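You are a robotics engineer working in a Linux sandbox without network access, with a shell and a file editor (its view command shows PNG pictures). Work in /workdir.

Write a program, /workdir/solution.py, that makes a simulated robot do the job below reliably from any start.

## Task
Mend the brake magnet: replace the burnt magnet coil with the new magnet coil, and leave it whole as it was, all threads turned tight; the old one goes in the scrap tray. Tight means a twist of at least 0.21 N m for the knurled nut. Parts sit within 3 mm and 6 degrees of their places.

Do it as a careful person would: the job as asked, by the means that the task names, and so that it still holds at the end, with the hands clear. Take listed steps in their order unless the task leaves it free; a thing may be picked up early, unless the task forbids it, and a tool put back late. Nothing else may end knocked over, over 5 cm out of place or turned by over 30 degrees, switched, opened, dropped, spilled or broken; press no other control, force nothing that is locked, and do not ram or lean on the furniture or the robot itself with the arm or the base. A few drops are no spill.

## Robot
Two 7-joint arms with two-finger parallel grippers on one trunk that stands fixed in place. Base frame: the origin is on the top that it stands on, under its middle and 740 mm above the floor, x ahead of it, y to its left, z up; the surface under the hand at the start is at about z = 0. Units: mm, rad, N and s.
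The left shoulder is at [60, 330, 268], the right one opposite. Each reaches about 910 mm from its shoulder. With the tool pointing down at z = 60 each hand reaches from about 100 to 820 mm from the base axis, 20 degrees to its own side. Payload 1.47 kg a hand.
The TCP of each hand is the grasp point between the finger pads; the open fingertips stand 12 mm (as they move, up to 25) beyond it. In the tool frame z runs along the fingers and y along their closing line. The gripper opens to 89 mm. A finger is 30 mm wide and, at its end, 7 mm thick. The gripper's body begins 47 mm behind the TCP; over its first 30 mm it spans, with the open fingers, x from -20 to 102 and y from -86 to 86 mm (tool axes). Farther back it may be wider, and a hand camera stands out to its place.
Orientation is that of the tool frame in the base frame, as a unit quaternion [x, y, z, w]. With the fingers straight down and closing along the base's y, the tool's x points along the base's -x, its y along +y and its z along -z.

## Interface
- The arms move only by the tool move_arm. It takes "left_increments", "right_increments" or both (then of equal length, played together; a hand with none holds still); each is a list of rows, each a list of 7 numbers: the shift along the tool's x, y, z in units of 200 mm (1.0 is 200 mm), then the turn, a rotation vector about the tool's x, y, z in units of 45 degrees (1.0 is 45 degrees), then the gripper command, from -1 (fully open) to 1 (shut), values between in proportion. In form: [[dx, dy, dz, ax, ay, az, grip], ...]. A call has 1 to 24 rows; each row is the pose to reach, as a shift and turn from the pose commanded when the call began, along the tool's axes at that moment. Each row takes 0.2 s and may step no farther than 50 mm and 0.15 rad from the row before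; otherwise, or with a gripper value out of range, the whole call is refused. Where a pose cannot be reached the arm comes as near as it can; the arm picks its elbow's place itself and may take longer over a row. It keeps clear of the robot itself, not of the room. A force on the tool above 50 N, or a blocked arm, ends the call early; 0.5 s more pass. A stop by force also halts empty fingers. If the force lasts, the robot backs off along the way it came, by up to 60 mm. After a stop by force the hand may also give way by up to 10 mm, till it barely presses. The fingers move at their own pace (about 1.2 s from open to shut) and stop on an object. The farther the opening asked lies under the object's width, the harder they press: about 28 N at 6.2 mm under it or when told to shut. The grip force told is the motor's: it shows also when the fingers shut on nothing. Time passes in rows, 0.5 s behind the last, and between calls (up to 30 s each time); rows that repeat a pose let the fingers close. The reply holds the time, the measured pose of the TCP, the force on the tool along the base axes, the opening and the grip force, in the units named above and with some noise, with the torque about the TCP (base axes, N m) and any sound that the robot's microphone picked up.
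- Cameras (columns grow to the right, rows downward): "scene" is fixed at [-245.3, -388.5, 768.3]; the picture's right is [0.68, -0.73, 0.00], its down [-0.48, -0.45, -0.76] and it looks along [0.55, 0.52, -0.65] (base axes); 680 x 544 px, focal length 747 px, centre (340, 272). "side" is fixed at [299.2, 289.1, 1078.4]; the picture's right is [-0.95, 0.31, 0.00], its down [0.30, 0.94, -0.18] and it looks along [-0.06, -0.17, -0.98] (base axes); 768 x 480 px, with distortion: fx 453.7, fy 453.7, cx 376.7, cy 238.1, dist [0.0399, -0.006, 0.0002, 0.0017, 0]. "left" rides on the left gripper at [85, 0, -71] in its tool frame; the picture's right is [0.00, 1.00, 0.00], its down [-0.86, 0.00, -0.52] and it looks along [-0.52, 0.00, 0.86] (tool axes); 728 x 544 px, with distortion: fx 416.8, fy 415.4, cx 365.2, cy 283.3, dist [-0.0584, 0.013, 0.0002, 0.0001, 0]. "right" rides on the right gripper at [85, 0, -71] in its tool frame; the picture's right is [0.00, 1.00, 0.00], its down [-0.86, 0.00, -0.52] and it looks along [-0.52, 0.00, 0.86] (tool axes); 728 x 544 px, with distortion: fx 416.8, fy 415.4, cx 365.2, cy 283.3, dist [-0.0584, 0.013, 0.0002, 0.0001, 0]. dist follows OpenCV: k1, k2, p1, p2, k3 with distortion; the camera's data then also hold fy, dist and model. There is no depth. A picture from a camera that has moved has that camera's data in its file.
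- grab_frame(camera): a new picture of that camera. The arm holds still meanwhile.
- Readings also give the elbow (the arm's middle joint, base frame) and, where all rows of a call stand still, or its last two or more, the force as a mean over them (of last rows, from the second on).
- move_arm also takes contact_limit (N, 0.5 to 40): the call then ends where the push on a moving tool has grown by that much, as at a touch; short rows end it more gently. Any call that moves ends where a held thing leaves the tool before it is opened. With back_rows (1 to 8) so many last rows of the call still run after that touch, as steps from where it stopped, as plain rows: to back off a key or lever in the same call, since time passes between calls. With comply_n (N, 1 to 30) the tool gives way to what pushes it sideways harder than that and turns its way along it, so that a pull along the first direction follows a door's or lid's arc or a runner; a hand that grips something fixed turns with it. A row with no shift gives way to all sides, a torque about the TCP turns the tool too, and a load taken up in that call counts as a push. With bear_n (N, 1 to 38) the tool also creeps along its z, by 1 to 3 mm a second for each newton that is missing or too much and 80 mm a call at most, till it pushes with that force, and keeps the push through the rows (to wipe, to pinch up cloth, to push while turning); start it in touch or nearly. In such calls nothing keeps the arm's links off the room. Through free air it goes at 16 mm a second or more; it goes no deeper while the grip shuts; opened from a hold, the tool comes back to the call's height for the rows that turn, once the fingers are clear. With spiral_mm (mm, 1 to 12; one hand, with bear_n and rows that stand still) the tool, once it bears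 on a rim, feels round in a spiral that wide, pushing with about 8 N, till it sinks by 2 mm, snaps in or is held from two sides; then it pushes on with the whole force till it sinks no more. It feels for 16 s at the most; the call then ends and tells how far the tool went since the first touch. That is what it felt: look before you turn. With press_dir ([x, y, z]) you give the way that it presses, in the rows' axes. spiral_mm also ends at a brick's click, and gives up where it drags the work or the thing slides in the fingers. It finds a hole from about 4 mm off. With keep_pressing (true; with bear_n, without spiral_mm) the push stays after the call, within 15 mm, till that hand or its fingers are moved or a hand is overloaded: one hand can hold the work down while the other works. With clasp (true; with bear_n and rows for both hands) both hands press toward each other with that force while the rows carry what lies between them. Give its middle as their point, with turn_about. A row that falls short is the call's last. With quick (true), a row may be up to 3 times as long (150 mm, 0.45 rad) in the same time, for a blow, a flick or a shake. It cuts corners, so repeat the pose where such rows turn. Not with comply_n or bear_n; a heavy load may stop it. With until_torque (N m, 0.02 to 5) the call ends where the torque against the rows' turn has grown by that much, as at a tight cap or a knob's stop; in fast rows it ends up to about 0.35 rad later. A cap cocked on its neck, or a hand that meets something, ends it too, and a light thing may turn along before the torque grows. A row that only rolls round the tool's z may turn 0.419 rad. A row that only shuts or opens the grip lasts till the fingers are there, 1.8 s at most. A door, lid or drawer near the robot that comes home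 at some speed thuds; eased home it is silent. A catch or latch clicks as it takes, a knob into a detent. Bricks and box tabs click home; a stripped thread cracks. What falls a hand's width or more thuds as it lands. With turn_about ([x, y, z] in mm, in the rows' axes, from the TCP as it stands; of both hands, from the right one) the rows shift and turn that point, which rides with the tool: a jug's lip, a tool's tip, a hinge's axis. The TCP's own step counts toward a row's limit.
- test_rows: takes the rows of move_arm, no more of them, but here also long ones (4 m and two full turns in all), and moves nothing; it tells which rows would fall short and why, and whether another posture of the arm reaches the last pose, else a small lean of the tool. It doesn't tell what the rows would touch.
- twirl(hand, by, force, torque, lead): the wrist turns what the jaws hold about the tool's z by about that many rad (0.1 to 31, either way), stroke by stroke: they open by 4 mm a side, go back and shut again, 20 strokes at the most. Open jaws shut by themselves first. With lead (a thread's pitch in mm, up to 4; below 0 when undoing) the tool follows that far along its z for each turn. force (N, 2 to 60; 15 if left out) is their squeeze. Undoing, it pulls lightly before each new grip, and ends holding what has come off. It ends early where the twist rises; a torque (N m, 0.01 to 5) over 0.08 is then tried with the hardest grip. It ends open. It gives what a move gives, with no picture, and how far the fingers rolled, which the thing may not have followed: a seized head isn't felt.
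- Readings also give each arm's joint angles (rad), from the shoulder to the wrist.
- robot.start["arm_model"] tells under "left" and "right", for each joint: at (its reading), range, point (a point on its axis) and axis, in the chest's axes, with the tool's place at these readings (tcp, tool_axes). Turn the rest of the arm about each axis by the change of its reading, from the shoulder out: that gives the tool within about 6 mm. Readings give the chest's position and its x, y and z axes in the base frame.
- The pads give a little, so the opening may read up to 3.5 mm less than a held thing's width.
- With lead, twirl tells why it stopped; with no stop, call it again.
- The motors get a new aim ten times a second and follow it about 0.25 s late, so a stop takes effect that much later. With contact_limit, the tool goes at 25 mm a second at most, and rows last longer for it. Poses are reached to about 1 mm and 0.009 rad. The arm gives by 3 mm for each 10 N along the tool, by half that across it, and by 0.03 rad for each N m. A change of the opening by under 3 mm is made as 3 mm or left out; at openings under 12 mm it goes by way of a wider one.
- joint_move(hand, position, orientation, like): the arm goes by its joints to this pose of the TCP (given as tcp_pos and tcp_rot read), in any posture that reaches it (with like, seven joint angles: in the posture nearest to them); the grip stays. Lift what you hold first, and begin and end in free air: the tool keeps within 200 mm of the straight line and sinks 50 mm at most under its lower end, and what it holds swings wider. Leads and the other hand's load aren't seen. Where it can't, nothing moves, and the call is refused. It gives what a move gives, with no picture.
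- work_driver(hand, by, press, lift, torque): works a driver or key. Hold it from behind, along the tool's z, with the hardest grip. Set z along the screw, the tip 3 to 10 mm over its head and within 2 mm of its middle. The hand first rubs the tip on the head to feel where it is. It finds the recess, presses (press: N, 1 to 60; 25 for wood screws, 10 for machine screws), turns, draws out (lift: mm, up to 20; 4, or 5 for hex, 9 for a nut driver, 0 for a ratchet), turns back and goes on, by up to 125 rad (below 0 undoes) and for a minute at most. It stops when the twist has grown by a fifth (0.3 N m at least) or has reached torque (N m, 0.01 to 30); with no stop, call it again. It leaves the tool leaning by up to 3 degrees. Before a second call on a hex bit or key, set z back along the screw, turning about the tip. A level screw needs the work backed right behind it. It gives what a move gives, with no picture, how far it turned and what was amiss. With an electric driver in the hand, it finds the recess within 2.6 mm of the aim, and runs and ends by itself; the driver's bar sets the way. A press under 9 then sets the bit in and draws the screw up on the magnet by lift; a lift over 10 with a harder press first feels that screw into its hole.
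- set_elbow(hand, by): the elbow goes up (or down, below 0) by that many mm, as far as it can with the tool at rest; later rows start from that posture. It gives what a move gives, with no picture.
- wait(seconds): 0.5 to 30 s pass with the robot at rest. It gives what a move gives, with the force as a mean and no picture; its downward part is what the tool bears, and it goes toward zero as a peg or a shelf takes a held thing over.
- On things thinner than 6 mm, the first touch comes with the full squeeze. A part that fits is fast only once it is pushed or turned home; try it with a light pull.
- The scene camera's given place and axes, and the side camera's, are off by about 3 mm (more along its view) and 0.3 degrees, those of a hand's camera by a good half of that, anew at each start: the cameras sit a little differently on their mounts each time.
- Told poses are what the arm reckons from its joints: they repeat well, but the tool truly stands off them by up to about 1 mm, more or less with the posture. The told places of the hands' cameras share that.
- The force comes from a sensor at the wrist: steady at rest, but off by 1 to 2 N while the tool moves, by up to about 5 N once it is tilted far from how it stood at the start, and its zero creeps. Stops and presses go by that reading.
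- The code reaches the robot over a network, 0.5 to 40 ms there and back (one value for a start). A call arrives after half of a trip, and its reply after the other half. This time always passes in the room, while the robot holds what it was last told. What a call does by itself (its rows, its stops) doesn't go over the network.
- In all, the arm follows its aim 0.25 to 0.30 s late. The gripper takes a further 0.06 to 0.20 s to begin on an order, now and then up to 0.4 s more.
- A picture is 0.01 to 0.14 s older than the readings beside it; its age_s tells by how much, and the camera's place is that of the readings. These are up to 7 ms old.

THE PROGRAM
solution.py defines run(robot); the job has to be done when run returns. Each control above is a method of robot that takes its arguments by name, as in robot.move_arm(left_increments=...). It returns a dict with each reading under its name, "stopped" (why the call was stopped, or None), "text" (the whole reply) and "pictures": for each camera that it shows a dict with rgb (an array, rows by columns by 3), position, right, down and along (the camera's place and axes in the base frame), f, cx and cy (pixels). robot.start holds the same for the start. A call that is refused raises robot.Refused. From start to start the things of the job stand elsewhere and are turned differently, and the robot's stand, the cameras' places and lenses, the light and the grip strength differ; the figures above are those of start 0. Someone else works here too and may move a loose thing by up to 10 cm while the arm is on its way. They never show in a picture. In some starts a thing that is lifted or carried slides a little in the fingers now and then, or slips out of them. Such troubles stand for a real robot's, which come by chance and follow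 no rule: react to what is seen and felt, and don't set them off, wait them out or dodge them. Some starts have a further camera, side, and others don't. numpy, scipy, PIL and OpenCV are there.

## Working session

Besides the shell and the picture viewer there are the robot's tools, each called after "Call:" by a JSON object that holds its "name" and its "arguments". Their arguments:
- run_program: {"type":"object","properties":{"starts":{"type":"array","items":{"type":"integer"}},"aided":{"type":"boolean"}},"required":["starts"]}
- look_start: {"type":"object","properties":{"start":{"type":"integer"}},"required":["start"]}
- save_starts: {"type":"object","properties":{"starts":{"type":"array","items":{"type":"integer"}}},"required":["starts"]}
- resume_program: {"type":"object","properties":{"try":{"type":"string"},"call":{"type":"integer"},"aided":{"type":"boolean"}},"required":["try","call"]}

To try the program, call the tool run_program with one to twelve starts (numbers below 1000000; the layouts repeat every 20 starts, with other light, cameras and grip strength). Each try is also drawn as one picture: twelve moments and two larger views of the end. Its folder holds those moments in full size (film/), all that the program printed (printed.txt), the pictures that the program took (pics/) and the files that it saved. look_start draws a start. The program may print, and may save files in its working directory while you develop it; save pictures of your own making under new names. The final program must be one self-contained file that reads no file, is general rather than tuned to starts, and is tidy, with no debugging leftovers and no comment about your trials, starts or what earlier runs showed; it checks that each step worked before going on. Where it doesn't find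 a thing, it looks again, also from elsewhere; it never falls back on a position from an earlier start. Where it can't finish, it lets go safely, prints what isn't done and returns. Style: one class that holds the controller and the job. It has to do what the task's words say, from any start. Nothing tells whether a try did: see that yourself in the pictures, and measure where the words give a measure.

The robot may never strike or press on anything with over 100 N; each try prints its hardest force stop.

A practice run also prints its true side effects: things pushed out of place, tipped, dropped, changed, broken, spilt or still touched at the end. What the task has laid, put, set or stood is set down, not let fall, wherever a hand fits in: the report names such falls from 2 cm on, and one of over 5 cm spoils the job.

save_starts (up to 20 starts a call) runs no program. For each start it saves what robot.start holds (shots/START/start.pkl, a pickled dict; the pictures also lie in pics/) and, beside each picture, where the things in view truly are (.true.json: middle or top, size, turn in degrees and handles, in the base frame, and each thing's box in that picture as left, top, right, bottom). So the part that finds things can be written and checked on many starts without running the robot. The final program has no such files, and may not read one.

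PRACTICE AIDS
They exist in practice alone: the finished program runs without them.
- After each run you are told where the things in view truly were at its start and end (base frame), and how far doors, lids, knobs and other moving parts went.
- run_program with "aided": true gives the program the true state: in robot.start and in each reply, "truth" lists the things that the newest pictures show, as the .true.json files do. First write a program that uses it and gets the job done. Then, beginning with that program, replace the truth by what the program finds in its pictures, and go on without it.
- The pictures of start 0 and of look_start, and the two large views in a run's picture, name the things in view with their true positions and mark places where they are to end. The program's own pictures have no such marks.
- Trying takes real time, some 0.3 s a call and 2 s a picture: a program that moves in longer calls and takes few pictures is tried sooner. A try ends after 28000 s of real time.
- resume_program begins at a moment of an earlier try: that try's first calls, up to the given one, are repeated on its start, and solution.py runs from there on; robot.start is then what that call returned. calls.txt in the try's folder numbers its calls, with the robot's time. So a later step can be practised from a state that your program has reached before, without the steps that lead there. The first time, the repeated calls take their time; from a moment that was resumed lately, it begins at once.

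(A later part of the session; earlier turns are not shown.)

```bash
cd /workdir && ls . dev runs view | head -150 && cat dev/base.py dev/base2.py dev/cam.py
```

```text
.:
dev
pics
runs
shots
solution.py
start0
view

dev:
base.py
base2.py
cam.py
crop.py
e1.py
e10.py
e2.py
e3.py
e4.py
e5.py
e6.py
e7.py
e8.py
e9.py
grid.py
m1.py
mont.py
summ.py

runs:
002_start0
003_start0
004_start0
005_start0
006_start0
007_start0
008_start0
009_start0
010_start0
011_start0

view:
a.png
b.png
m_scene0.jpg
m_scene1.jpg
m_side0.jpg
m_side1.jpg
import numpy as np, cv2, pickle, os, time
from scipy.spatial.transform import Rotation as Rot

def down(yaw, lean=0.0):
    """tool pointing down, tool x (camera side) at yaw degrees"""
    a=np.radians(yaw)
    x=np.array([np.cos(a),np.sin(a),0]); z=np.array([0,0,-1.]); y=np.cross(z,x)
    return np.column_stack([x,y,z])@Rot.from_rotvec([0,np.radians(lean),0]).as_matrix()

class B:
    def __init__(s,robot):
        s.r=robot; s.last=robot.start; s.grip={h:1-2*min(1,s.last[h+'_width']/89) for h in('left','right')}; s.n=0; s.log=[]
        for h in s.grip:
            if s.last[h+'_grasp_force']>5: s.grip[h]=1
    def pose(s,h):
        return np.array(s.last[h+'_tcp_pos'],float), Rot.from_quat(s.last[h+'_tcp_rot']).as_matrix()
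    def show(s,h,tag=''):
        l=s.last; p,R=s.pose(h)
        print(f"[{tag}] t={l['time_s']} p={p} yaw={np.degrees(np.arctan2(R[1,0],R[0,0])):.1f} z={np.round(R[:,2],3)} F={l[h+'_contact_force']} T={l[h+'_wrist_torque']} w={l[h+'_width']} g={l[h+'_grasp_force']} q={l[h+'_joint angles']} el={l[h+'_elbow']} stop={l['stopped']}")
    def call(s,name,**k):
        r=getattr(s.r,name)(**k); s.last=r; return r
    def extra(s):
        keys=('time_s','left_','right_','chest')
        print('   TEXT:',[l for l in s.last['text'].split('\n') if not l.startswith(keys)])
    def move(s,h,p,R=None,step=40,**k):
        p0,R0=s.pose(h); p=np.array(p,float)
        if R is None: R=R0
        d=R0.T@(p-p0); w=Rot.from_matrix(R0.T@R).as_rotvec()
        n=int(max(1,np.ceil(np.linalg.norm(d)/step),np.ceil(np.linalg.norm(w)/0.14)))
        m=min(n,22)
        rows=[[*(d*i/n/200),*(w*i/n/(np.pi/4)),s.grip[h]] for i in range(1,m+1)]
        rows=[[float(v) for v in r] for r in rows]
        s.call('move_arm',**{h+'_increments':rows},**k)
        if m<n and not s.last['stopped']: return s.move(h,p,R,step,**k)
        return s.last
    def width(s,h,w):
        s.grip[h]=float(np.clip(1-2*w/89,-1,1))
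        return s.call('move_arm',**{h+'_increments':[[0,0,0,0,0,0,s.grip[h]]]})
    def snap(s,cam,tag):
        r=s.r.grab_frame(camera=cam)
        pic=r['pictures'][cam]
        d={k:v for k,v in r.items() if k!='pictures'}
        pickle.dump({'pic':pic,'reply':d,'cam':cam},open(f'snap_{s.n:03d}_{tag}.pkl','wb')); s.n+=1
        return pic
    def truth(s,name,r=None):
        for t in (r or s.r.start)['truth']:
            if t['name']==name and 'centre' in t: return t
class C(B):
    def __init__(s,robot):
        super().__init__(robot); s.cmd={h:s.pose(h) for h in ('left','right')}
    def rows(s,h,poses,**k):
        p0,R0=s.cmd[h]; rows=[]
        for p,R,g in poses:
            rows.append([float(v) for v in (*(R0.T@(p-p0)/200),*(Rot.from_matrix(R0.T@R).as_rotvec()/(np.pi/4)),g)])
        s.call('move_arm',**{h+'_increments':rows},**k); s.grip[h]=poses[-1][2]
        s.cmd[h]=(np.array(poses[-1][0]),poses[-1][1])
        if s.last['stopped'] or 'short' in s.last['text'] or 'bear_n' in k or 'comply_n' in k:
            s.cmd[h]=s.pose(h); s.extra()
        return s.last
    def move(s,h,p,R=None,step=40,**k):
        p0,R0=s.cmd[h]; p=np.array(p,float)
        if R is None: R=R0
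        w=Rot.from_matrix(R0.T@R).as_rotvec()
        n=int(max(1,np.ceil(np.linalg.norm(p-p0)/step),np.ceil(np.linalg.norm(w)/0.14)))
        P=[(p0+(p-p0)*i/n,R0@Rot.from_rotvec(w*i/n).as_matrix(),s.grip[h]) for i in range(1,n+1)]
        for i in range(0,n,20):
            if s.rows(h,P[i:i+20],**k)['stopped']: break
        return s.last
    def err(s,h,tag=''):
        p,R=s.pose(h); print('  err',tag,np.round(p-s.cmd[h][0],2),np.round(Rot.from_matrix(R@s.cmd[h][1].T).as_rotvec(),3))
    def raw(s,h,rows,**k):
        p0,R0=s.cmd[h]
        s.call('move_arm',**{h+'_increments':[[0,0,float(r[0]/200),0,0,float(r[1]/(np.pi/4)),float(r[2])] for r in rows]},**k)
        r=rows[-1]; s.grip[h]=r[2]
        s.cmd[h]=(p0+R0[:,2]*r[0],R0@Rot.from_rotvec([0,0,r[1]]).as_matrix())
        if s.last['stopped']: s.cmd[h]=s.pose(h); s.extra()
def G(w): return float(np.clip(1-2*w/89,-1,1))
import numpy as np, cv2, pickle, glob
from scipy.spatial.transform import Rotation as Rot
class Cam:
    def __init__(s,pic):
        s.pic=pic; s.rgb=pic['rgb']; s.C=np.array(pic['position'],float)
        A=np.array([pic['right'],pic['down'],pic['along']],float); u,_,v=np.linalg.svd(A); s.A=u@v
        s.f=np.array([pic['f'],pic.get('fy',pic['f'])]); s.c=np.array([pic['cx'],pic['cy']]); s.d=np.array(pic.get('dist',[0]*5),float)
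    def proj(s,P):
        q=(np.asarray(P,float)-s.C)@s.A.T; x=q[...,0]/q[...,2]; y=q[...,1]/q[...,2]
        k1,k2,p1,p2,k3=s.d; r=x*x+y*y; g=1+r*(k1+r*(k2+r*k3))
        return np.stack([x*g+2*p1*x*y+p2*(r+2*x*x),y*g+p1*(r+2*y*y)+2*p2*x*y],-1)*s.f+s.c
    def ray(s,uv):
        K=np.array([[s.f[0],0,s.c[0]],[0,s.f[1],s.c[1]],[0,0,1]])
        n=cv2.undistortPoints(np.array(uv,float).reshape(-1,1,2),K,s.d).reshape(-1,2)
        r=np.c_[n,np.ones(len(n))]@s.A; return r/np.linalg.norm(r,axis=1,keepdims=True)
    def hit(s,uv,z):
        r=s.ray(uv); return s.C+r*((z-s.C[2])/r[:,2])[:,None]
    def rect(s,c,z,half,res,yaw=0):
        a=np.radians(yaw); ex=np.array([np.cos(a),np.sin(a),0]); ey=np.array([-np.sin(a),np.cos(a),0])
        u=np.arange(-half[0],half[0]+1e-6,res); v=np.arange(half[1],-half[1]-1e-6,-res)
        P=np.array([c[0],c[1],z])+u[None,:,None]*ex+v[:,None,None]*ey
        m=s.proj(P).astype(np.float32)
        return cv2.remap(s.rgb,m[...,0],m[...,1],cv2.INTER_CUBIC)
def load(pat):
    f=sorted(glob.glob(pat))[0]; d=pickle.load(open(f,'rb')); c=Cam(d['pic']); c.reply=d['reply']; c.hand=d['cam']; return c
def gridded(im,half,res,step=5):
    im=cv2.cvtColor(im,cv2.COLOR_RGB2BGR).copy()
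    for x in range(-int(half[0]//step)*step,int(half[0])+1,step):
        for y in range(-int(half[1]//step)*step,int(half[1])+1,step):
            cv2.circle(im,(int(round((x+half[0])/res)),int(round((half[1]-y)/res))),1 if (x or y) else 3,(0,0,255) if x%10==0 and y%10==0 else (255,255,0),-1)
    return im
```

```bash
cd /workdir && cat dev/summ.py dev/grid.py dev/crop.py; python3 dev/summ.py; cat shots/0/pics/*scene*.true.json | head -150; ls shots/0 shots/0/pics
```

```text
import pickle, json, glob, numpy as np, cv2
for s in range(20):
    d=pickle.load(open(f'shots/{s}/start.pkl','rb'))
    th={}
    for f in glob.glob(f'shots/{s}/pics/*.true.json'):
        for t in json.load(open(f))['things']:
            if 'centre' in t: th[t['name']]=t
    print('==',s, list(d['pictures']), 'L',d['left_tcp_pos'],d['left_tcp_rot'],'R',d['right_tcp_pos'],d['right_tcp_rot'],'chest',d['chest position'],d['chest axes'][0], 'scene', d['pictures']['scene']['position'], d['pictures']['scene']['f'], d['pictures']['left']['f'], d['pictures']['left']['rgb'].shape)
    for n,t in sorted(th.items()): print('    ',n,t['centre'],t['size'],t['yaw'],t['tilt'])
import sys, cv2, numpy as np, pickle
out=sys.argv[1]; cols=int(sys.argv[2]); sc=float(sys.argv[3]); ims=[]
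for f in sys.argv[4:]:
    im=cv2.cvtColor(pickle.load(open(f,'rb'))['pic']['rgb'],cv2.COLOR_RGB2BGR) if f.endswith('.pkl') else cv2.imread(f)
    im=cv2.resize(im,(int(728*sc),int(544*sc)),interpolation=cv2.INTER_AREA)
    cv2.putText(im,f.split('/')[-1][:-4],(5,18),0,0.55,(0,255,255),1); ims.append(im)
while len(ims)%cols: ims.append(ims[0]*0)
cv2.imwrite(out,np.vstack([np.hstack(ims[i:i+cols]) for i in range(0,len(ims),cols)]))
import sys, cv2
f,x0,y0,x1,y1,s,o=sys.argv[1],*map(int,sys.argv[2:6]),float(sys.argv[6]),sys.argv[7]
im=cv2.imread(f)[y0:y1,x0:x1]
cv2.imwrite(o,cv2.resize(im,None,fx=s,fy=s,interpolation=cv2.INTER_CUBIC))
== 0 ['scene', 'right', 'left', 'side'] L [385.7, 255.6, 306.7] [0.0, 1.0, 0.0, 0.001] R [376.4, -108.5, 370.7] [0.0, 1.0, 0.0, 0.0] chest [0.1, 0.0, 268.1] [1.0, -0.0004, 0.0] scene [-245.3 -388.5  768.3] 747.3 416.8 (544, 728, 3)
     brake motor [598.0, -270.0, 82.0] [253.0, 137.0, 163.0] -82.0 0
     burnt magnet coil [245.0, 100.0, 58.0] [54.0, 57.0, 48.0] -90.0 0
     keeper bar [245.0, 100.0, 94.0] [112.0, 34.0, 16.0] -90.0 0
     knurled nut [245.0, 100.0, 109.0] [29.0, 29.0, 14.0] -90.0 0
     leaflet [621.0, 258.0, 133.0] [420.0, 193.0, 265.0] -90.0 0
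     magnet coil [334.0, 75.0, 24.0] [54.0, 57.0, 48.0] 144.0 0
     scrap tray [250.0, -150.0, 15.0] [150.0, 120.0, 30.0] -90.0 0
== 1 ['scene', 'right', 'left', 'side'] L [353.5, 167.7, 378.4] [0.001, 1.0, -0.001, 0.0] R [366.6, -138.5, 336.7] [0.001, 1.0, 0.0, 0.0] chest [0.1, 0.1, 267.9] [1.0, -0.0004, 0.0] scene [183.8 682.9 867. ] 747.3 416.8 (544, 728, 3)
     brake motor [598.0, -370.0, 82.0] [253.0, 137.0, 163.0] -82.0 0
     burnt magnet coil [245.0, 0.0, 58.0] [54.0, 57.0, 48.0] -90.0 0
     keeper bar [245.0, 0.0, 94.0] [112.0, 34.0, 16.0] -90.0 0
     knurled nut [245.0, 0.0, 109.0] [29.0, 29.0, 14.0] -90.0 0
     leaflet [573.0, 201.0, 133.0] [420.0, 193.0, 265.0] -106.0 0
     magnet coil [178.0, 240.0, 24.0] [54.0, 57.0, 48.0] -163.0 0
     scrap tray [250.0, -250.0, 15.0] [150.0, 120.0, 30.0] -90.0 0
== 2 ['scene', 'right', 'left', 'side'] L [327.1, 215.7, 385.8] [0.0, 1.0, 0.0, 0.0] R [381.0, -91.9, 383.5] [0.0, 1.0, 0.0, 0.001] chest [-0.0, -0.0, 267.9] [1.0, 0.0, 0.0] scene [-185.2 -395.9  854.9] 632.4 416.8 (544, 728, 3)
     brake motor [549.0, -320.0, 82.0] [253.0, 137.0, 163.0] -82.0 0
     burnt magnet coil [195.0, 50.0, 58.0] [54.0, 57.0, 48.0] -90.0 0
     keeper bar [195.0, 50.0, 94.0] [112.0, 34.0, 16.0] -90.0 0
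     knurled nut [195.0, 50.0, 109.0] [29.0, 29.0, 14.0] -90.0 0
     leaflet [452.0, 187.0, 133.0] [420.0, 193.0, 265.0] -89.0 0
     magnet coil [184.0, 199.0, 24.0] [54.0, 57.0, 48.0] 171.0 0
     scrap tray [200.0, -200.0, 15.0] [150.0, 120.0, 30.0] -90.0 0
== 3 ['scene', 'right', 'left', 'side'] L [419.1, 485.2, 316.9] [0.0, 1.0, 0.0, 0.0] R [463.2, -7.3, 326.3] [0.001, 1.0, 0.001, -0.001] chest [-0.0, -0.0, 268.1] [1.0, 0.0, 0.0] scene [ -82.5 -292.4  901.3] 585.4 416.8 (544, 728, 3)
     brake motor [599.0, -220.0, 82.0] [253.0, 137.0, 163.0] -82.0 0
     burnt magnet coil [245.0, 150.0, 58.0] [54.0, 57.0, 48.0] -90.0 0
     keeper bar [245.0, 150.0, 94.0] [112.0, 34.0, 16.0] -90.0 0
     knurled nut [245.0, 150.0, 109.0] [29.0, 29.0, 14.0] -90.0 0
     leaflet [490.0, 330.0, 133.0] [420.0, 193.0, 265.0] -86.0 0
     magnet coil [158.0, 170.0, 24.0] [54.0, 57.0, 48.0] 29.0 0
     scrap tray [250.0, -100.0, 15.0] [150.0, 120.0, 30.0] -90.0 0
== 4 ['scene', 'right', 'left', 'side'] L [391.4, 18.3, 396.6] [0.0, 1.0, 0.0, 0.0] R [382.0, -470.8, 319.9] [0.0, 1.0, 0.0, 0.001] chest [0.1, 0.0, 268.0] [1.0, 0.0, 0.0] scene [-158.1  245.2  895. ] 499.9 416.8 (544, 728, 3)
     brake motor [599.0, -470.0, 82.0] [253.0, 137.0, 163.0] -82.0 0
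     burnt magnet coil [245.0, -100.0, 58.0] [54.0, 57.0, 48.0] -90.0 0
     end shield [325.0, -580.0, 12.0] [110.0, 110.0, 24.0] 4.0 0
     keeper bar [245.0, -100.0, 94.0] [112.0, 34.0, 16.0] -90.0 0
     knurled nut [245.0, -100.0, 109.0] [29.0, 29.0, 14.0] -90.0 0
     leaflet [543.0, -67.0, 133.0] [420.0, 193.0, 265.0] -83.0 0
     magnet coil [126.0, 145.0, 24.0] [54.0, 57.0, 48.0] 163.0 0
     scrap tray [250.0, -350.0, 15.0] [150.0, 120.0, 30.0] -90.0 0
== 5 ['scene', 'right', 'left', 'side'] L [333.2, 320.9, 381.7] [0.002, 1.0, 0.001, -0.001] R [462.5, -14.3, 387.5] [0.0, 1.0, 0.0, 0.0] chest [0.0, 0.2, 268.0] [1.0, -0.0004, 0.0] scene [-270.9 -360.6  740.6] 552.6 416.8 (544, 728, 3)
     brake motor [498.0, -270.0, 82.0] [253.0, 137.0, 163.0] -82.0 0
     burnt magnet coil [145.0, 100.0, 58.0] [54.0, 57.0, 48.0] -90.0 0
     keeper bar [145.0, 100.0, 94.0] [112.0, 34.0, 16.0] -90.0 0
     knurled nut [145.0, 100.0, 109.0] [29.0, 29.0, 14.0] -90.0 0
     leaflet [528.0, 92.0, 133.0] [420.0, 193.0, 265.0] -91.0 0
     magnet coil [198.0, 236.0, 24.0] [54.0, 57.0, 48.0] -90.0 0
== 6 ['scene', 'right', 'left', 'side'] L [404.8, 443.2, 373.1] [0.001, 1.0, -0.001, 0.0] R [389.0, -44.4, 295.7] [0.0, 1.0, 0.0, 0.0] chest [-0.0, -0.0, 268.1] [1.0, -0.0004, 0.0] scene [-133.  -265.6  925. ] 538.7 416.8 (544, 728, 3)
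     brake motor [598.0, -270.0, 82.0] [253.0, 137.0, 163.0] -82.0 0
     burnt magnet coil [245.0, 100.0, 58.0] [54.0, 57.0, 48.0] -90.0 0
     end shield [325.0, -380.0, 12.0] [110.0, 110.0, 24.0] 4.0 0
     keeper bar [245.0, 100.0, 94.0] [112.0, 34.0, 16.0] -90.0 0
     knurled nut [245.0, 100.0, 109.0] [29.0, 29.0, 14.0] -90.0 0
     leaflet [548.0, 178.0, 133.0] [420.0, 193.0, 265.0] -94.0 0
     magnet coil [189.0, 278.0, 24.0] [54.0, 57.0, 48.0] -72.0 0
     scrap tray [250.0, -150.0, 15.0] [150.0, 120.0, 30.0] -90.0 0
== 7 ['scene', 'right', 'left', 'side'] L [419.4, 195.9, 298.0] [0.001, 1.0, 0.0, 0.0] R [430.5, -169.4, 304.3] [0.0, 1.0, -0.002, 0.0] chest [0.1, 0.0, 268.0] [1.0, -0.0004, 0.0] scene [-262.4 -518.5 1173.7] 747.3 416.8 (544, 728, 3)
     brake motor [548.0, -320.0, 82.0] [253.0, 137.0, 163.0] -82.0 0
     burnt magnet coil [195.0, 50.0, 58.0] [54.0, 57.0, 48.0] -90.0 0
     end shield [275.0, -430.0, 12.0] [110.0, 110.0, 24.0] 4.0 0
     keeper bar [195.0, 50.0, 94.0] [112.0, 34.0, 16.0] -90.0 0
     knurled nut [195.0, 50.0, 109.0] [29.0, 29.0, 14.0] -90.0 0
     leaflet [495.0, 166.0, 133.0] [420.0, 193.0, 265.0] -88.0 0
     magnet coil [285.0, 183.0, 24.0] [54.0, 57.0, 48.0] -139.0 0
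     scrap tray [200.0, -200.0, 15.0] [150.0, 120.0, 30.0] -90.0 0
== 8 ['scene', 'right', 'left', 'side'] L [371.7, 123.6, 387.7] [0.0, 1.0, 0.0, 0.0] R [549.4, -330.0, 357.2] [0.0, 1.0, 0.0, 0.0] chest [-0.2, -0.0, 268.1] [1.0, 0.0, 0.0] scene [-280.6 -574.2  755.1] 747.3 416.8 (544, 728, 3)
     brake motor [499.0, -320.0, 82.0] [253.0, 137.0, 163.0] -82.0 0
     burnt magnet coil [145.0, 50.0, 58.0] [54.0, 57.0, 48.0] -90.0 0
     hook-up chart [796.0, -190.0, 183.0] [420.0, 193.0, 365.0] 90.0 0
     keeper bar [145.0, 50.0, 94.0] [112.0, 34.0, 16.0] -90.0 0
     knurled nut [145.0, 50.0, 109.0] [29.0, 29.0, 14.0] -90.0 0
     leaflet [464.0, 219.0, 133.0] [420.0, 193.0, 265.0] -85.0 0
     magnet coil [246.0, 46.0, 24.0] [54.0, 57.0, 48.0] -81.0 0
== 9 ['scene', 'right', 'left', 'side'] L [373.0, 275.1, 311.8] [0.0, 1.0, -0.002, 0.001] R [382.8, -84.6, 336.7] [0.001, 1.0, 0.0, 0.001] chest [0.1, 0.1, 267.9] [1.0, -0.0004, 0.0] scene [-135.7  282.1  874.9] 670.9 416.8 (544, 728, 3)
     brake motor [598.0, -270.0, 82.0] [253.0, 137.0, 163.0] -82.0 0
     burnt magnet coil [245.0, 100.0, 58.0] [54.0, 57.0, 48.0] -90.0 0
     end shield [325.0, -380.0, 12.0] [110.0, 110.0, 24.0] 4.0 0
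     keeper bar [245.0, 100.0, 94.0] [112.0, 34.0, 16.0] -90.0 0
     knurled nut [245.0, 100.0, 109.0] [29.0, 29.0, 14.0] -90.0 0
     leaflet [609.0, 169.0, 133.0] [420.0, 193.0, 265.0] -77.0 0
     magnet coil [391.0, 114.0, 24.0] [54.0, 57.0, 48.0] 79.0 0
     scrap tray [250.0, -150.0, 15.0] [150.0, 120.0, 30.0] -90.0 0
== 10 ['scene', 'right', 'left', 'side'] L [365.5, 141.1, 365.4] [0.0, 1.0, 0.0, 0.0] R [360.9, -153.4, 368.9] [0.0, 1.0, -0.002, 0.002] chest [0.0, 0.2, 268.1] [1.0, 0.0, 0.0] scene [-182.3  374.   857.4] 677.9 416.8 (544, 728, 3)
     brake motor [599.0, -370.0, 82.0] [253.0, 137.0, 163.0] -82.0 0
     burnt magnet coil [245.0, 0.0, 58.0] [54.0, 57.0, 48.0] -90.0 0
     keeper bar [245.0, 0.0, 94.0] [112.0, 34.0, 16.0] -90.0 0
     knurled nut [245.0, 0.0, 109.0] [29.0, 29.0, 14.0] -90.0 0
     leaflet [497.0, 5.0, 133.0] [420.0, 193.0, 265.0] -88.0 0
     magnet coil [273.0, 303.0, 24.0] [54.0, 57.0, 48.0] 6.0 0
     scrap tray [250.0, -250.0, 15.0] [150.0, 120.0, 30.0] -90.0 0
== 11 ['scene', 'right', 'left', 'side'] L [368.8, 280.7, 373.3] [0.0, 1.0, -0.002, 0.001] R [549.5, -330.1, 372.5] [0.0, 1.0, 0.0, 0.0] chest [0.1, 0.1, 267.8] [1.0, 0.0, 0.0] scene [823.1 -82.1 923.7] 596.6 416.8 (544, 728, 3)
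     brake motor [499.0, -320.0, 82.0] [253.0, 137.0, 163.0] -82.0 0
     burnt magnet coil [145.0, 50.0, 58.0] [54.0, 57.0, 48.0] -90.0 0
     hook-up chart [796.0, -190.0, 183.0] [420.0, 193.0, 365.0] 90.0 0
     keeper bar [145.0, 50.0, 94.0] [112.0, 34.0, 16.0] -90.0 0
     knurled nut [145.0, 50.0, 109.0] [29.0, 29.0, 14.0] -90.0 0
     leaflet [399.0, 69.0, 133.0] [420.0, 193.0, 265.0] -111.0 0
     magnet coil [137.0, 220.0, 24.0] [54.0, 57.0, 48.0] -67.0 0
== 12 ['scene', 'right', 'left', 'side'] L [373.8, 547.1, 405.2] [0.001, 1.0, 0.001, 0.0] R [317.1, 46.1, 377.3] [0.001, 1.0, 0.0, 0.0] chest [-0.0, 0.0, 267.9] [1.0, -0.0004, 0.0] scene [ -70.1 -279.4  929.3] 477.7 416.8 (544, 728, 3)
     burnt magnet coil [195.0, 150.0, 58.0] [54.0, 57.0, 48.0] -90.0 0
     keeper bar [195.0, 150.0, 94.0] [112.0, 34.0, 16.0] -90.0 0
     knurled nut [195.0, 150.0, 109.0] [29.0, 29.0, 14.0] -90.0 0
     leaflet [533.0, 319.0, 133.0] [420.0, 193.0, 265.0] -87.0 0
     magnet coil [266.0, 342.0, 24.0] [54.0, 57.0, 48.0] 102.0 0
     scrap tray [200.0, -100.0, 15.0] [150.0, 120.0, 30.0] -90.0 0
== 13 ['scene', 'right', 'left', 'side'] L [379.1, 99.5, 386.2] [-0.001, 1.0, 0.0, 0.0] R [396.2, -237.9, 315.2] [0.0, 1.0, 0.0, -0.001] chest [-0.1, -0.0, 268.2] [1.0, -0.0004, 0.0] scene [-238.1 -621.2 1143.1] 747.3 416.8 (544, 728, 3)
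     brake motor [598.0, -370.0, 82.0] [253.0, 137.0, 163.0] -82.0 0
     burnt magnet coil [245.0, 0.0, 58.0] [54.0, 57.0, 48.0] -90.0 0
     end shield [325.0, -480.0, 12.0] [110.0, 110.0, 24.0] 4.0 0
     keeper bar [245.0, 0.0, 94.0] [112.0, 34.0, 16.0] -90.0 0
     knurled nut [245.0, 0.0, 109.0] [29.0, 29.0, 14.0] -90.0 0
     leaflet [542.0, 35.0, 133.0] [420.0, 193.0, 265.0] -90.0 0
     magnet coil [354.0, 64.0, 24.0] [54.0, 57.0, 48.0] -156.0 0
     scrap tray [250.0, -250.0, 15.0] [150.0, 120.0, 30.0] -90.0 0
== 14 ['scene', 'right', 'left', 'side'] L [461.7, 29.1, 359.9] [0.001, 1.0, 0.0, 0.0] R [374.9, -271.8, 344.3] [0.0, 1.0, -0.001, -0.001] chest [-0.0, -0.1, 268.0] [1.0, -0.0004, 0.0] scene [-100.8  280.9  893.7] 747.3 416.8 (544, 728, 3)
     brake motor [598.0, -420.0, 82.0] [253.0, 137.0, 163.0] -82.0 0
     burnt magnet coil [245.0, -50.0, 58.0] [54.0, 57.0, 48.0] -90.0 0
     end shield [325.0, -530.0, 12.0] [110.0, 110.0, 24.0] 4.0 0
     keeper bar [245.0, -50.0, 94.0] [112.0, 34.0, 16.0] -90.0 0
     knurled nut [245.0, -50.0, 109.0] [29.0, 29.0, 14.0] -90.0 0
     leaflet [558.0, 125.0, 133.0] [420.0, 193.0, 265.0] -76.0 0
     magnet coil [348.0, 69.0, 24.0] [54.0, 57.0, 48.0] -1.0 0
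     scrap tray [250.0, -300.0, 15.0] [150.0, 120.0, 30.0] -90.0 0
== 15 ['scene', 'right', 'left', 'side'] L [392.5, 294.7, 320.4] [0.001, 1.0, 0.0, 0.0] R [462.2, -25.2, 360.4] [0.0, 1.0, 0.0, 0.0] chest [0.1, -0.0, 268.1] [1.0, -0.0004, 0.0] scene [-597.4 -620.9  935.6] 747.3 416.8 (544, 728, 3)
     brake motor [548.0, -270.0, 82.0] [253.0, 137.0, 163.0] -82.0 0
     burnt magnet coil [195.0, 100.0, 58.0] [54.0, 57.0, 48.0] -90.0 0
     keeper bar [195.0, 100.0, 94.0] [112.0, 34.0, 16.0] -90.0 0
     knurled nut [195.0, 100.0, 109.0] [29.0, 29.0, 14.0] -90.0 0
     leaflet [488.0, 318.0, 133.0] [420.0, 193.0, 265.0] -102.0 0
     magnet coil [67.0, 153.0, 24.0] [54.0, 57.0, 48.0] 102.0 0
== 16 ['scene', 'right', 'left', 'side'] L [399.1, 461.2, 395.3] [0.0, 1.0, 0.0, 0.0] R [462.2, 21.7, 340.1] [0.0, 1.0, 0.0, 0.0] chest [-0.1, -0.1, 267.9] [1.0, -0.0004, 0.0] scene [ 325.9 -567.6  754.9] 747.3 416.8 (544, 728, 3)
     brake motor [548.0, -270.0, 82.0] [253.0, 137.0, 163.0] -82.0 0
     burnt magnet coil [195.0, 100.0, 58.0] [54.0, 57.0, 48.0] -90.0 0
     keeper bar [195.0, 100.0, 94.0] [112.0, 34.0, 16.0] -90.0 0
     knurled nut [195.0, 100.0, 109.0] [29.0, 29.0, 14.0] -90.0 0
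     leaflet [527.0, 249.0, 133.0] [420.0, 193.0, 265.0] -76.0 0
     magnet coil [178.0, 279.0, 24.0] [54.0, 57.0, 48.0] 155.0 0
== 17 ['scene', 'right', 'left', 'side'] L [366.2, 282.7, 309.1] [0.001, 1.0, 0.0, 0.0] R [373.4, -118.4, 356.6] [0.001, 1.0, 0.0, 0.0] chest [0.1, 0.2, 267.8] [1.0, -0.0004, 0.0] scene [-300.2  323.9  717.3] 624.6 416.8 (544, 728, 3)
     brake motor [598.0, -270.0, 82.0] [253.0, 137.0, 163.0] -82.0 0
     burnt magnet coil [245.0, 100.0, 58.0] [54.0, 57.0, 48.0] -90.0 0
     end shield [325.0, -380.0, 12.0] [110.0, 110.0, 24.0] 4.0 0
     keeper bar [245.0, 100.0, 94.0] [112.0, 34.0, 16.0] -90.0 0
     knurled nut [245.0, 100.0, 109.0] [29.0, 29.0, 14.0] -90.0 0
     leaflet [577.0, 175.0, 133.0] [420.0, 193.0, 265.0] -72.0 0
     magnet coil [347.0, 132.0, 24.0] [54.0, 57.0, 48.0] 16.0 0
     scrap tray [250.0, -150.0, 15.0] [150.0, 120.0, 30.0] -90.0 0
== 18 ['scene', 'right', 'left', 'side'] L [359.0, 154.6, 342.7] [0.002, 1.0, 0.0, 0.0] R [364.8, -142.7, 324.2] [0.0, 1.0, 0.0, 0.0] chest [0.2, -0.1, 268.1] [1.0, -0.0004, 0.0] scene [-367.6  478.4  617. ] 679.1 416.8 (544, 728, 3)
     brake motor [598.0, -370.0, 82.0] [253.0, 137.0, 163.0] -82.0 0
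     burnt magnet coil [245.0, 0.0, 58.0] [54.0, 57.0, 48.0] -90.0 0
     keeper bar [245.0, 0.0, 94.0] [112.0, 34.0, 16.0] -90.0 0
     knurled nut [245.0, 0.0, 109.0] [29.0, 29.0, 14.0] -90.0 0
     leaflet [591.0, 9.0, 133.0] [420.0, 193.0, 265.0] -86.0 0
     magnet coil [90.0, 199.0, 24.0] [54.0, 57.0, 48.0] -25.0 0
     scrap tray [250.0, -250.0, 15.0] [150.0, 120.0, 30.0] -90.0 0
== 19 ['scene', 'right', 'left', 'side'] L [375.1, 270.5, 347.9] [0.0, 1.0, 0.0, 0.001] R [369.8, -129.4, 379.8] [0.001, 1.0, 0.001, 0.0] chest [-0.1, 0.0, 268.1] [1.0, -0.0004, 0.0] scene [-231.4  418.8  841.2] 708.0 416.8 (544, 728, 3)
     brake motor [548.0, -320.0, 82.0] [253.0, 137.0, 163.0] -82.0 0
     burnt magnet coil [195.0, 50.0, 58.0] [54.0, 57.0, 48.0] -90.0 0
     keeper bar [195.0, 50.0, 94.0] [112.0, 34.0, 16.0] -90.0 0
     knurled nut [195.0, 50.0, 109.0] [29.0, 29.0, 14.0] -90.0 0
     leaflet [453.0, 235.0, 133.0] [420.0, 193.0, 265.0] -72.0 0
     magnet coil [154.0, 216.0, 24.0] [54.0, 57.0, 48.0] -178.0 0
     scrap tray [200.0, -200.0, 15.0] [150.0, 120.0, 30.0] -90.0 0
{"time_s": 0.0, "things": [{"name": "magnet coil", "centre": [334.0, 75.0, 24.0], "size": [54.0, 57.0, 48.0], "yaw": 144.0, "tilt": 0, "foot_top_z": [0.0, 48.0], "box": [360, 300, 405, 355]}, {"name": "keeper bar", "centre": [245.0, 100.0, 94.0], "size": [112.0, 34.0, 16.0], "yaw": -90.0, "tilt": 0, "foot_top_z": [86.0, 102.0], "box": [284, 285, 365, 348]}, {"name": "knurled nut", "centre": [245.0, 100.0, 109.0], "size": [29.0, 29.0, 14.0], "yaw": -90.0, "tilt": 0, "foot_top_z": [102.0, 116.0], "box": [312, 296, 335, 319]}, {"name": "burnt magnet coil", "centre": [245.0, 100.0, 58.0], "size": [54.0, 57.0, 48.0], "yaw": -90.0, "tilt": 0, "foot_top_z": [34.0, 82.0], "box": [297, 318, 338, 367]}, {"name":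 "scrap tray", "top": [250.0, -150.0, 4.0], "size": [144.0, 114.0], "yaw": -90.0}, {"name": "leaflet", "centre": [621.0, 258.0, 133.0], "size": [420.0, 193.0, 265.0], "yaw": -90.0, "tilt": 0, "foot_top_z": [0.0, 265.0], "box": [286, 16, 549, 282]}, {"name": "scrap tray", "centre": [250.0, -150.0, 15.0], "size": [150.0, 120.0, 30.0], "yaw": -90.0, "tilt": 0, "foot_top_z": [0.0, 30.0], "box": [401, 394, 559, 495]}, {"name": "brake motor", "centre": [598.0, -270.0, 82.0], "size": [253.0, 137.0, 163.0], "yaw": -82.0, "tilt": 0, "foot_top_z": [0.0, 163.0], "box": [617, 282, 641, 345]}]}shots/0:
pics
start.pkl

shots/0/pics:
000_left.json
000_left.png
000_left.true.json
000_right.json
000_right.png
000_right.true.json
000_scene.json
000_scene.png
000_scene.true.json
000_side.json
000_side.png
000_side.true.json
```

```bash
cd /workdir && ls runs/007_start0 runs/006_start0 runs/004_start0 && python3 dev/grid.py view/a.png 3 0.75 $(ls runs/007_start0/snap_*.pkl | head -9)
```

```text
runs/004_start0:
calls.txt
film
film.png
pics
printed.txt
snap_000_tw.pkl
snap_001_up.pkl
snap_002_up2.pkl
snap_003_set.pkl
snap_004_nutdown.pkl
snap_005_nutdown.pkl
snap_006_bar.pkl
snap_007_bar.pkl
snap_008_bar.pkl
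snap_009_bargrip.pkl
snap_010_barup.pkl
snap_011_set.pkl
snap_012_bardown.pkl
snap_013_bardown.pkl
snap_014_coil.pkl
snap_015_coil.pkl
snap_016_coil.pkl
snap_017_coil.pkl
snap_018_coilgrip.pkl
snap_019_coilup.pkl
snap_020_tray.pkl
snap_021_set.pkl
snap_022_tray.pkl
snap_023_core.pkl
snap_024_core.pkl
snap_025_core.pkl
snap_026_core.pkl
solution.py

runs/006_start0:
calls.txt
film
film.png
pics
printed.txt
snap_000_handview.pkl
snap_001_park.pkl
snap_002_park.pkl
snap_003_cal.pkl
snap_004_cal.pkl
snap_005_cal.pkl
snap_006_cal.pkl
snap_007_cal.pkl
snap_008_cal.pkl
snap_009_off.pkl
snap_010_up.pkl
solution.py

runs/007_start0:
calls.txt
film
film.png
pics
printed.txt
snap_000_off.pkl
snap_001_nuthand.pkl
snap_002_nuthand.pkl
snap_003_nutlies.pkl
snap_004_nutlies.pkl
snap_005_barcore.pkl
snap_006_barcore.pkl
snap_007_barhand.pkl
snap_008_barhand.pkl
snap_009_barlies.pkl
snap_010_barlies.pkl
snap_011_old.pkl
snap_012_oldhand.pkl
snap_013_oldhand.pkl
snap_014_oldlies.pkl
snap_015_oldlies.pkl
snap_016_core.pkl
snap_017_core.pkl
snap_018_new.pkl
snap_019_new.pkl
snap_020_newhand.pkl
snap_021_newhand.pkl
snap_022_newhand.pkl
snap_023_newin.pkl
snap_024_newon.pkl
snap_025_barhand.pkl
snap_026_barin.pkl
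snap_027_baron.pkl
snap_028_nuthand.pkl
snap_029_nuton.pkl
solution.py
```

View /workdir/view/a.png

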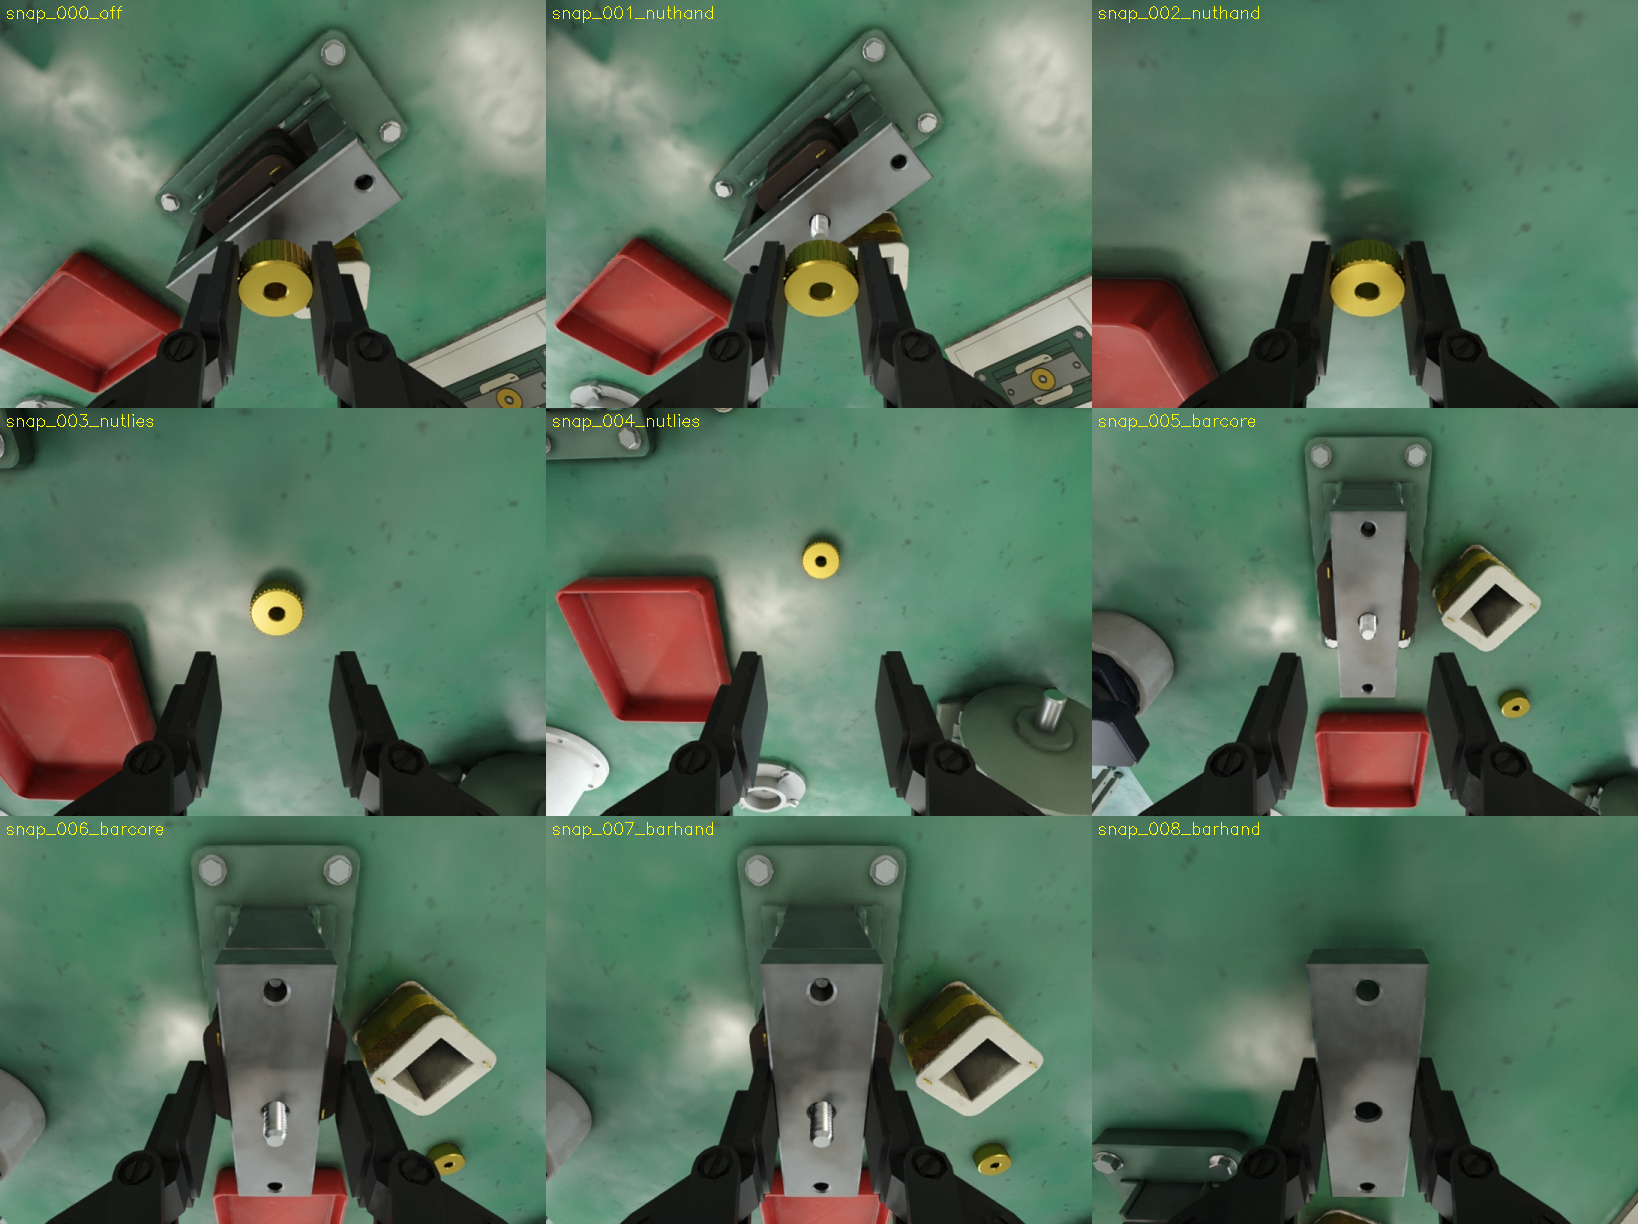

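```bash
cd /workdir && python3 dev/grid.py view/a.png 4 0.6 $(ls runs/007_start0/snap_*.pkl | tail -21 | head -20)
```

```text
(no output)
```

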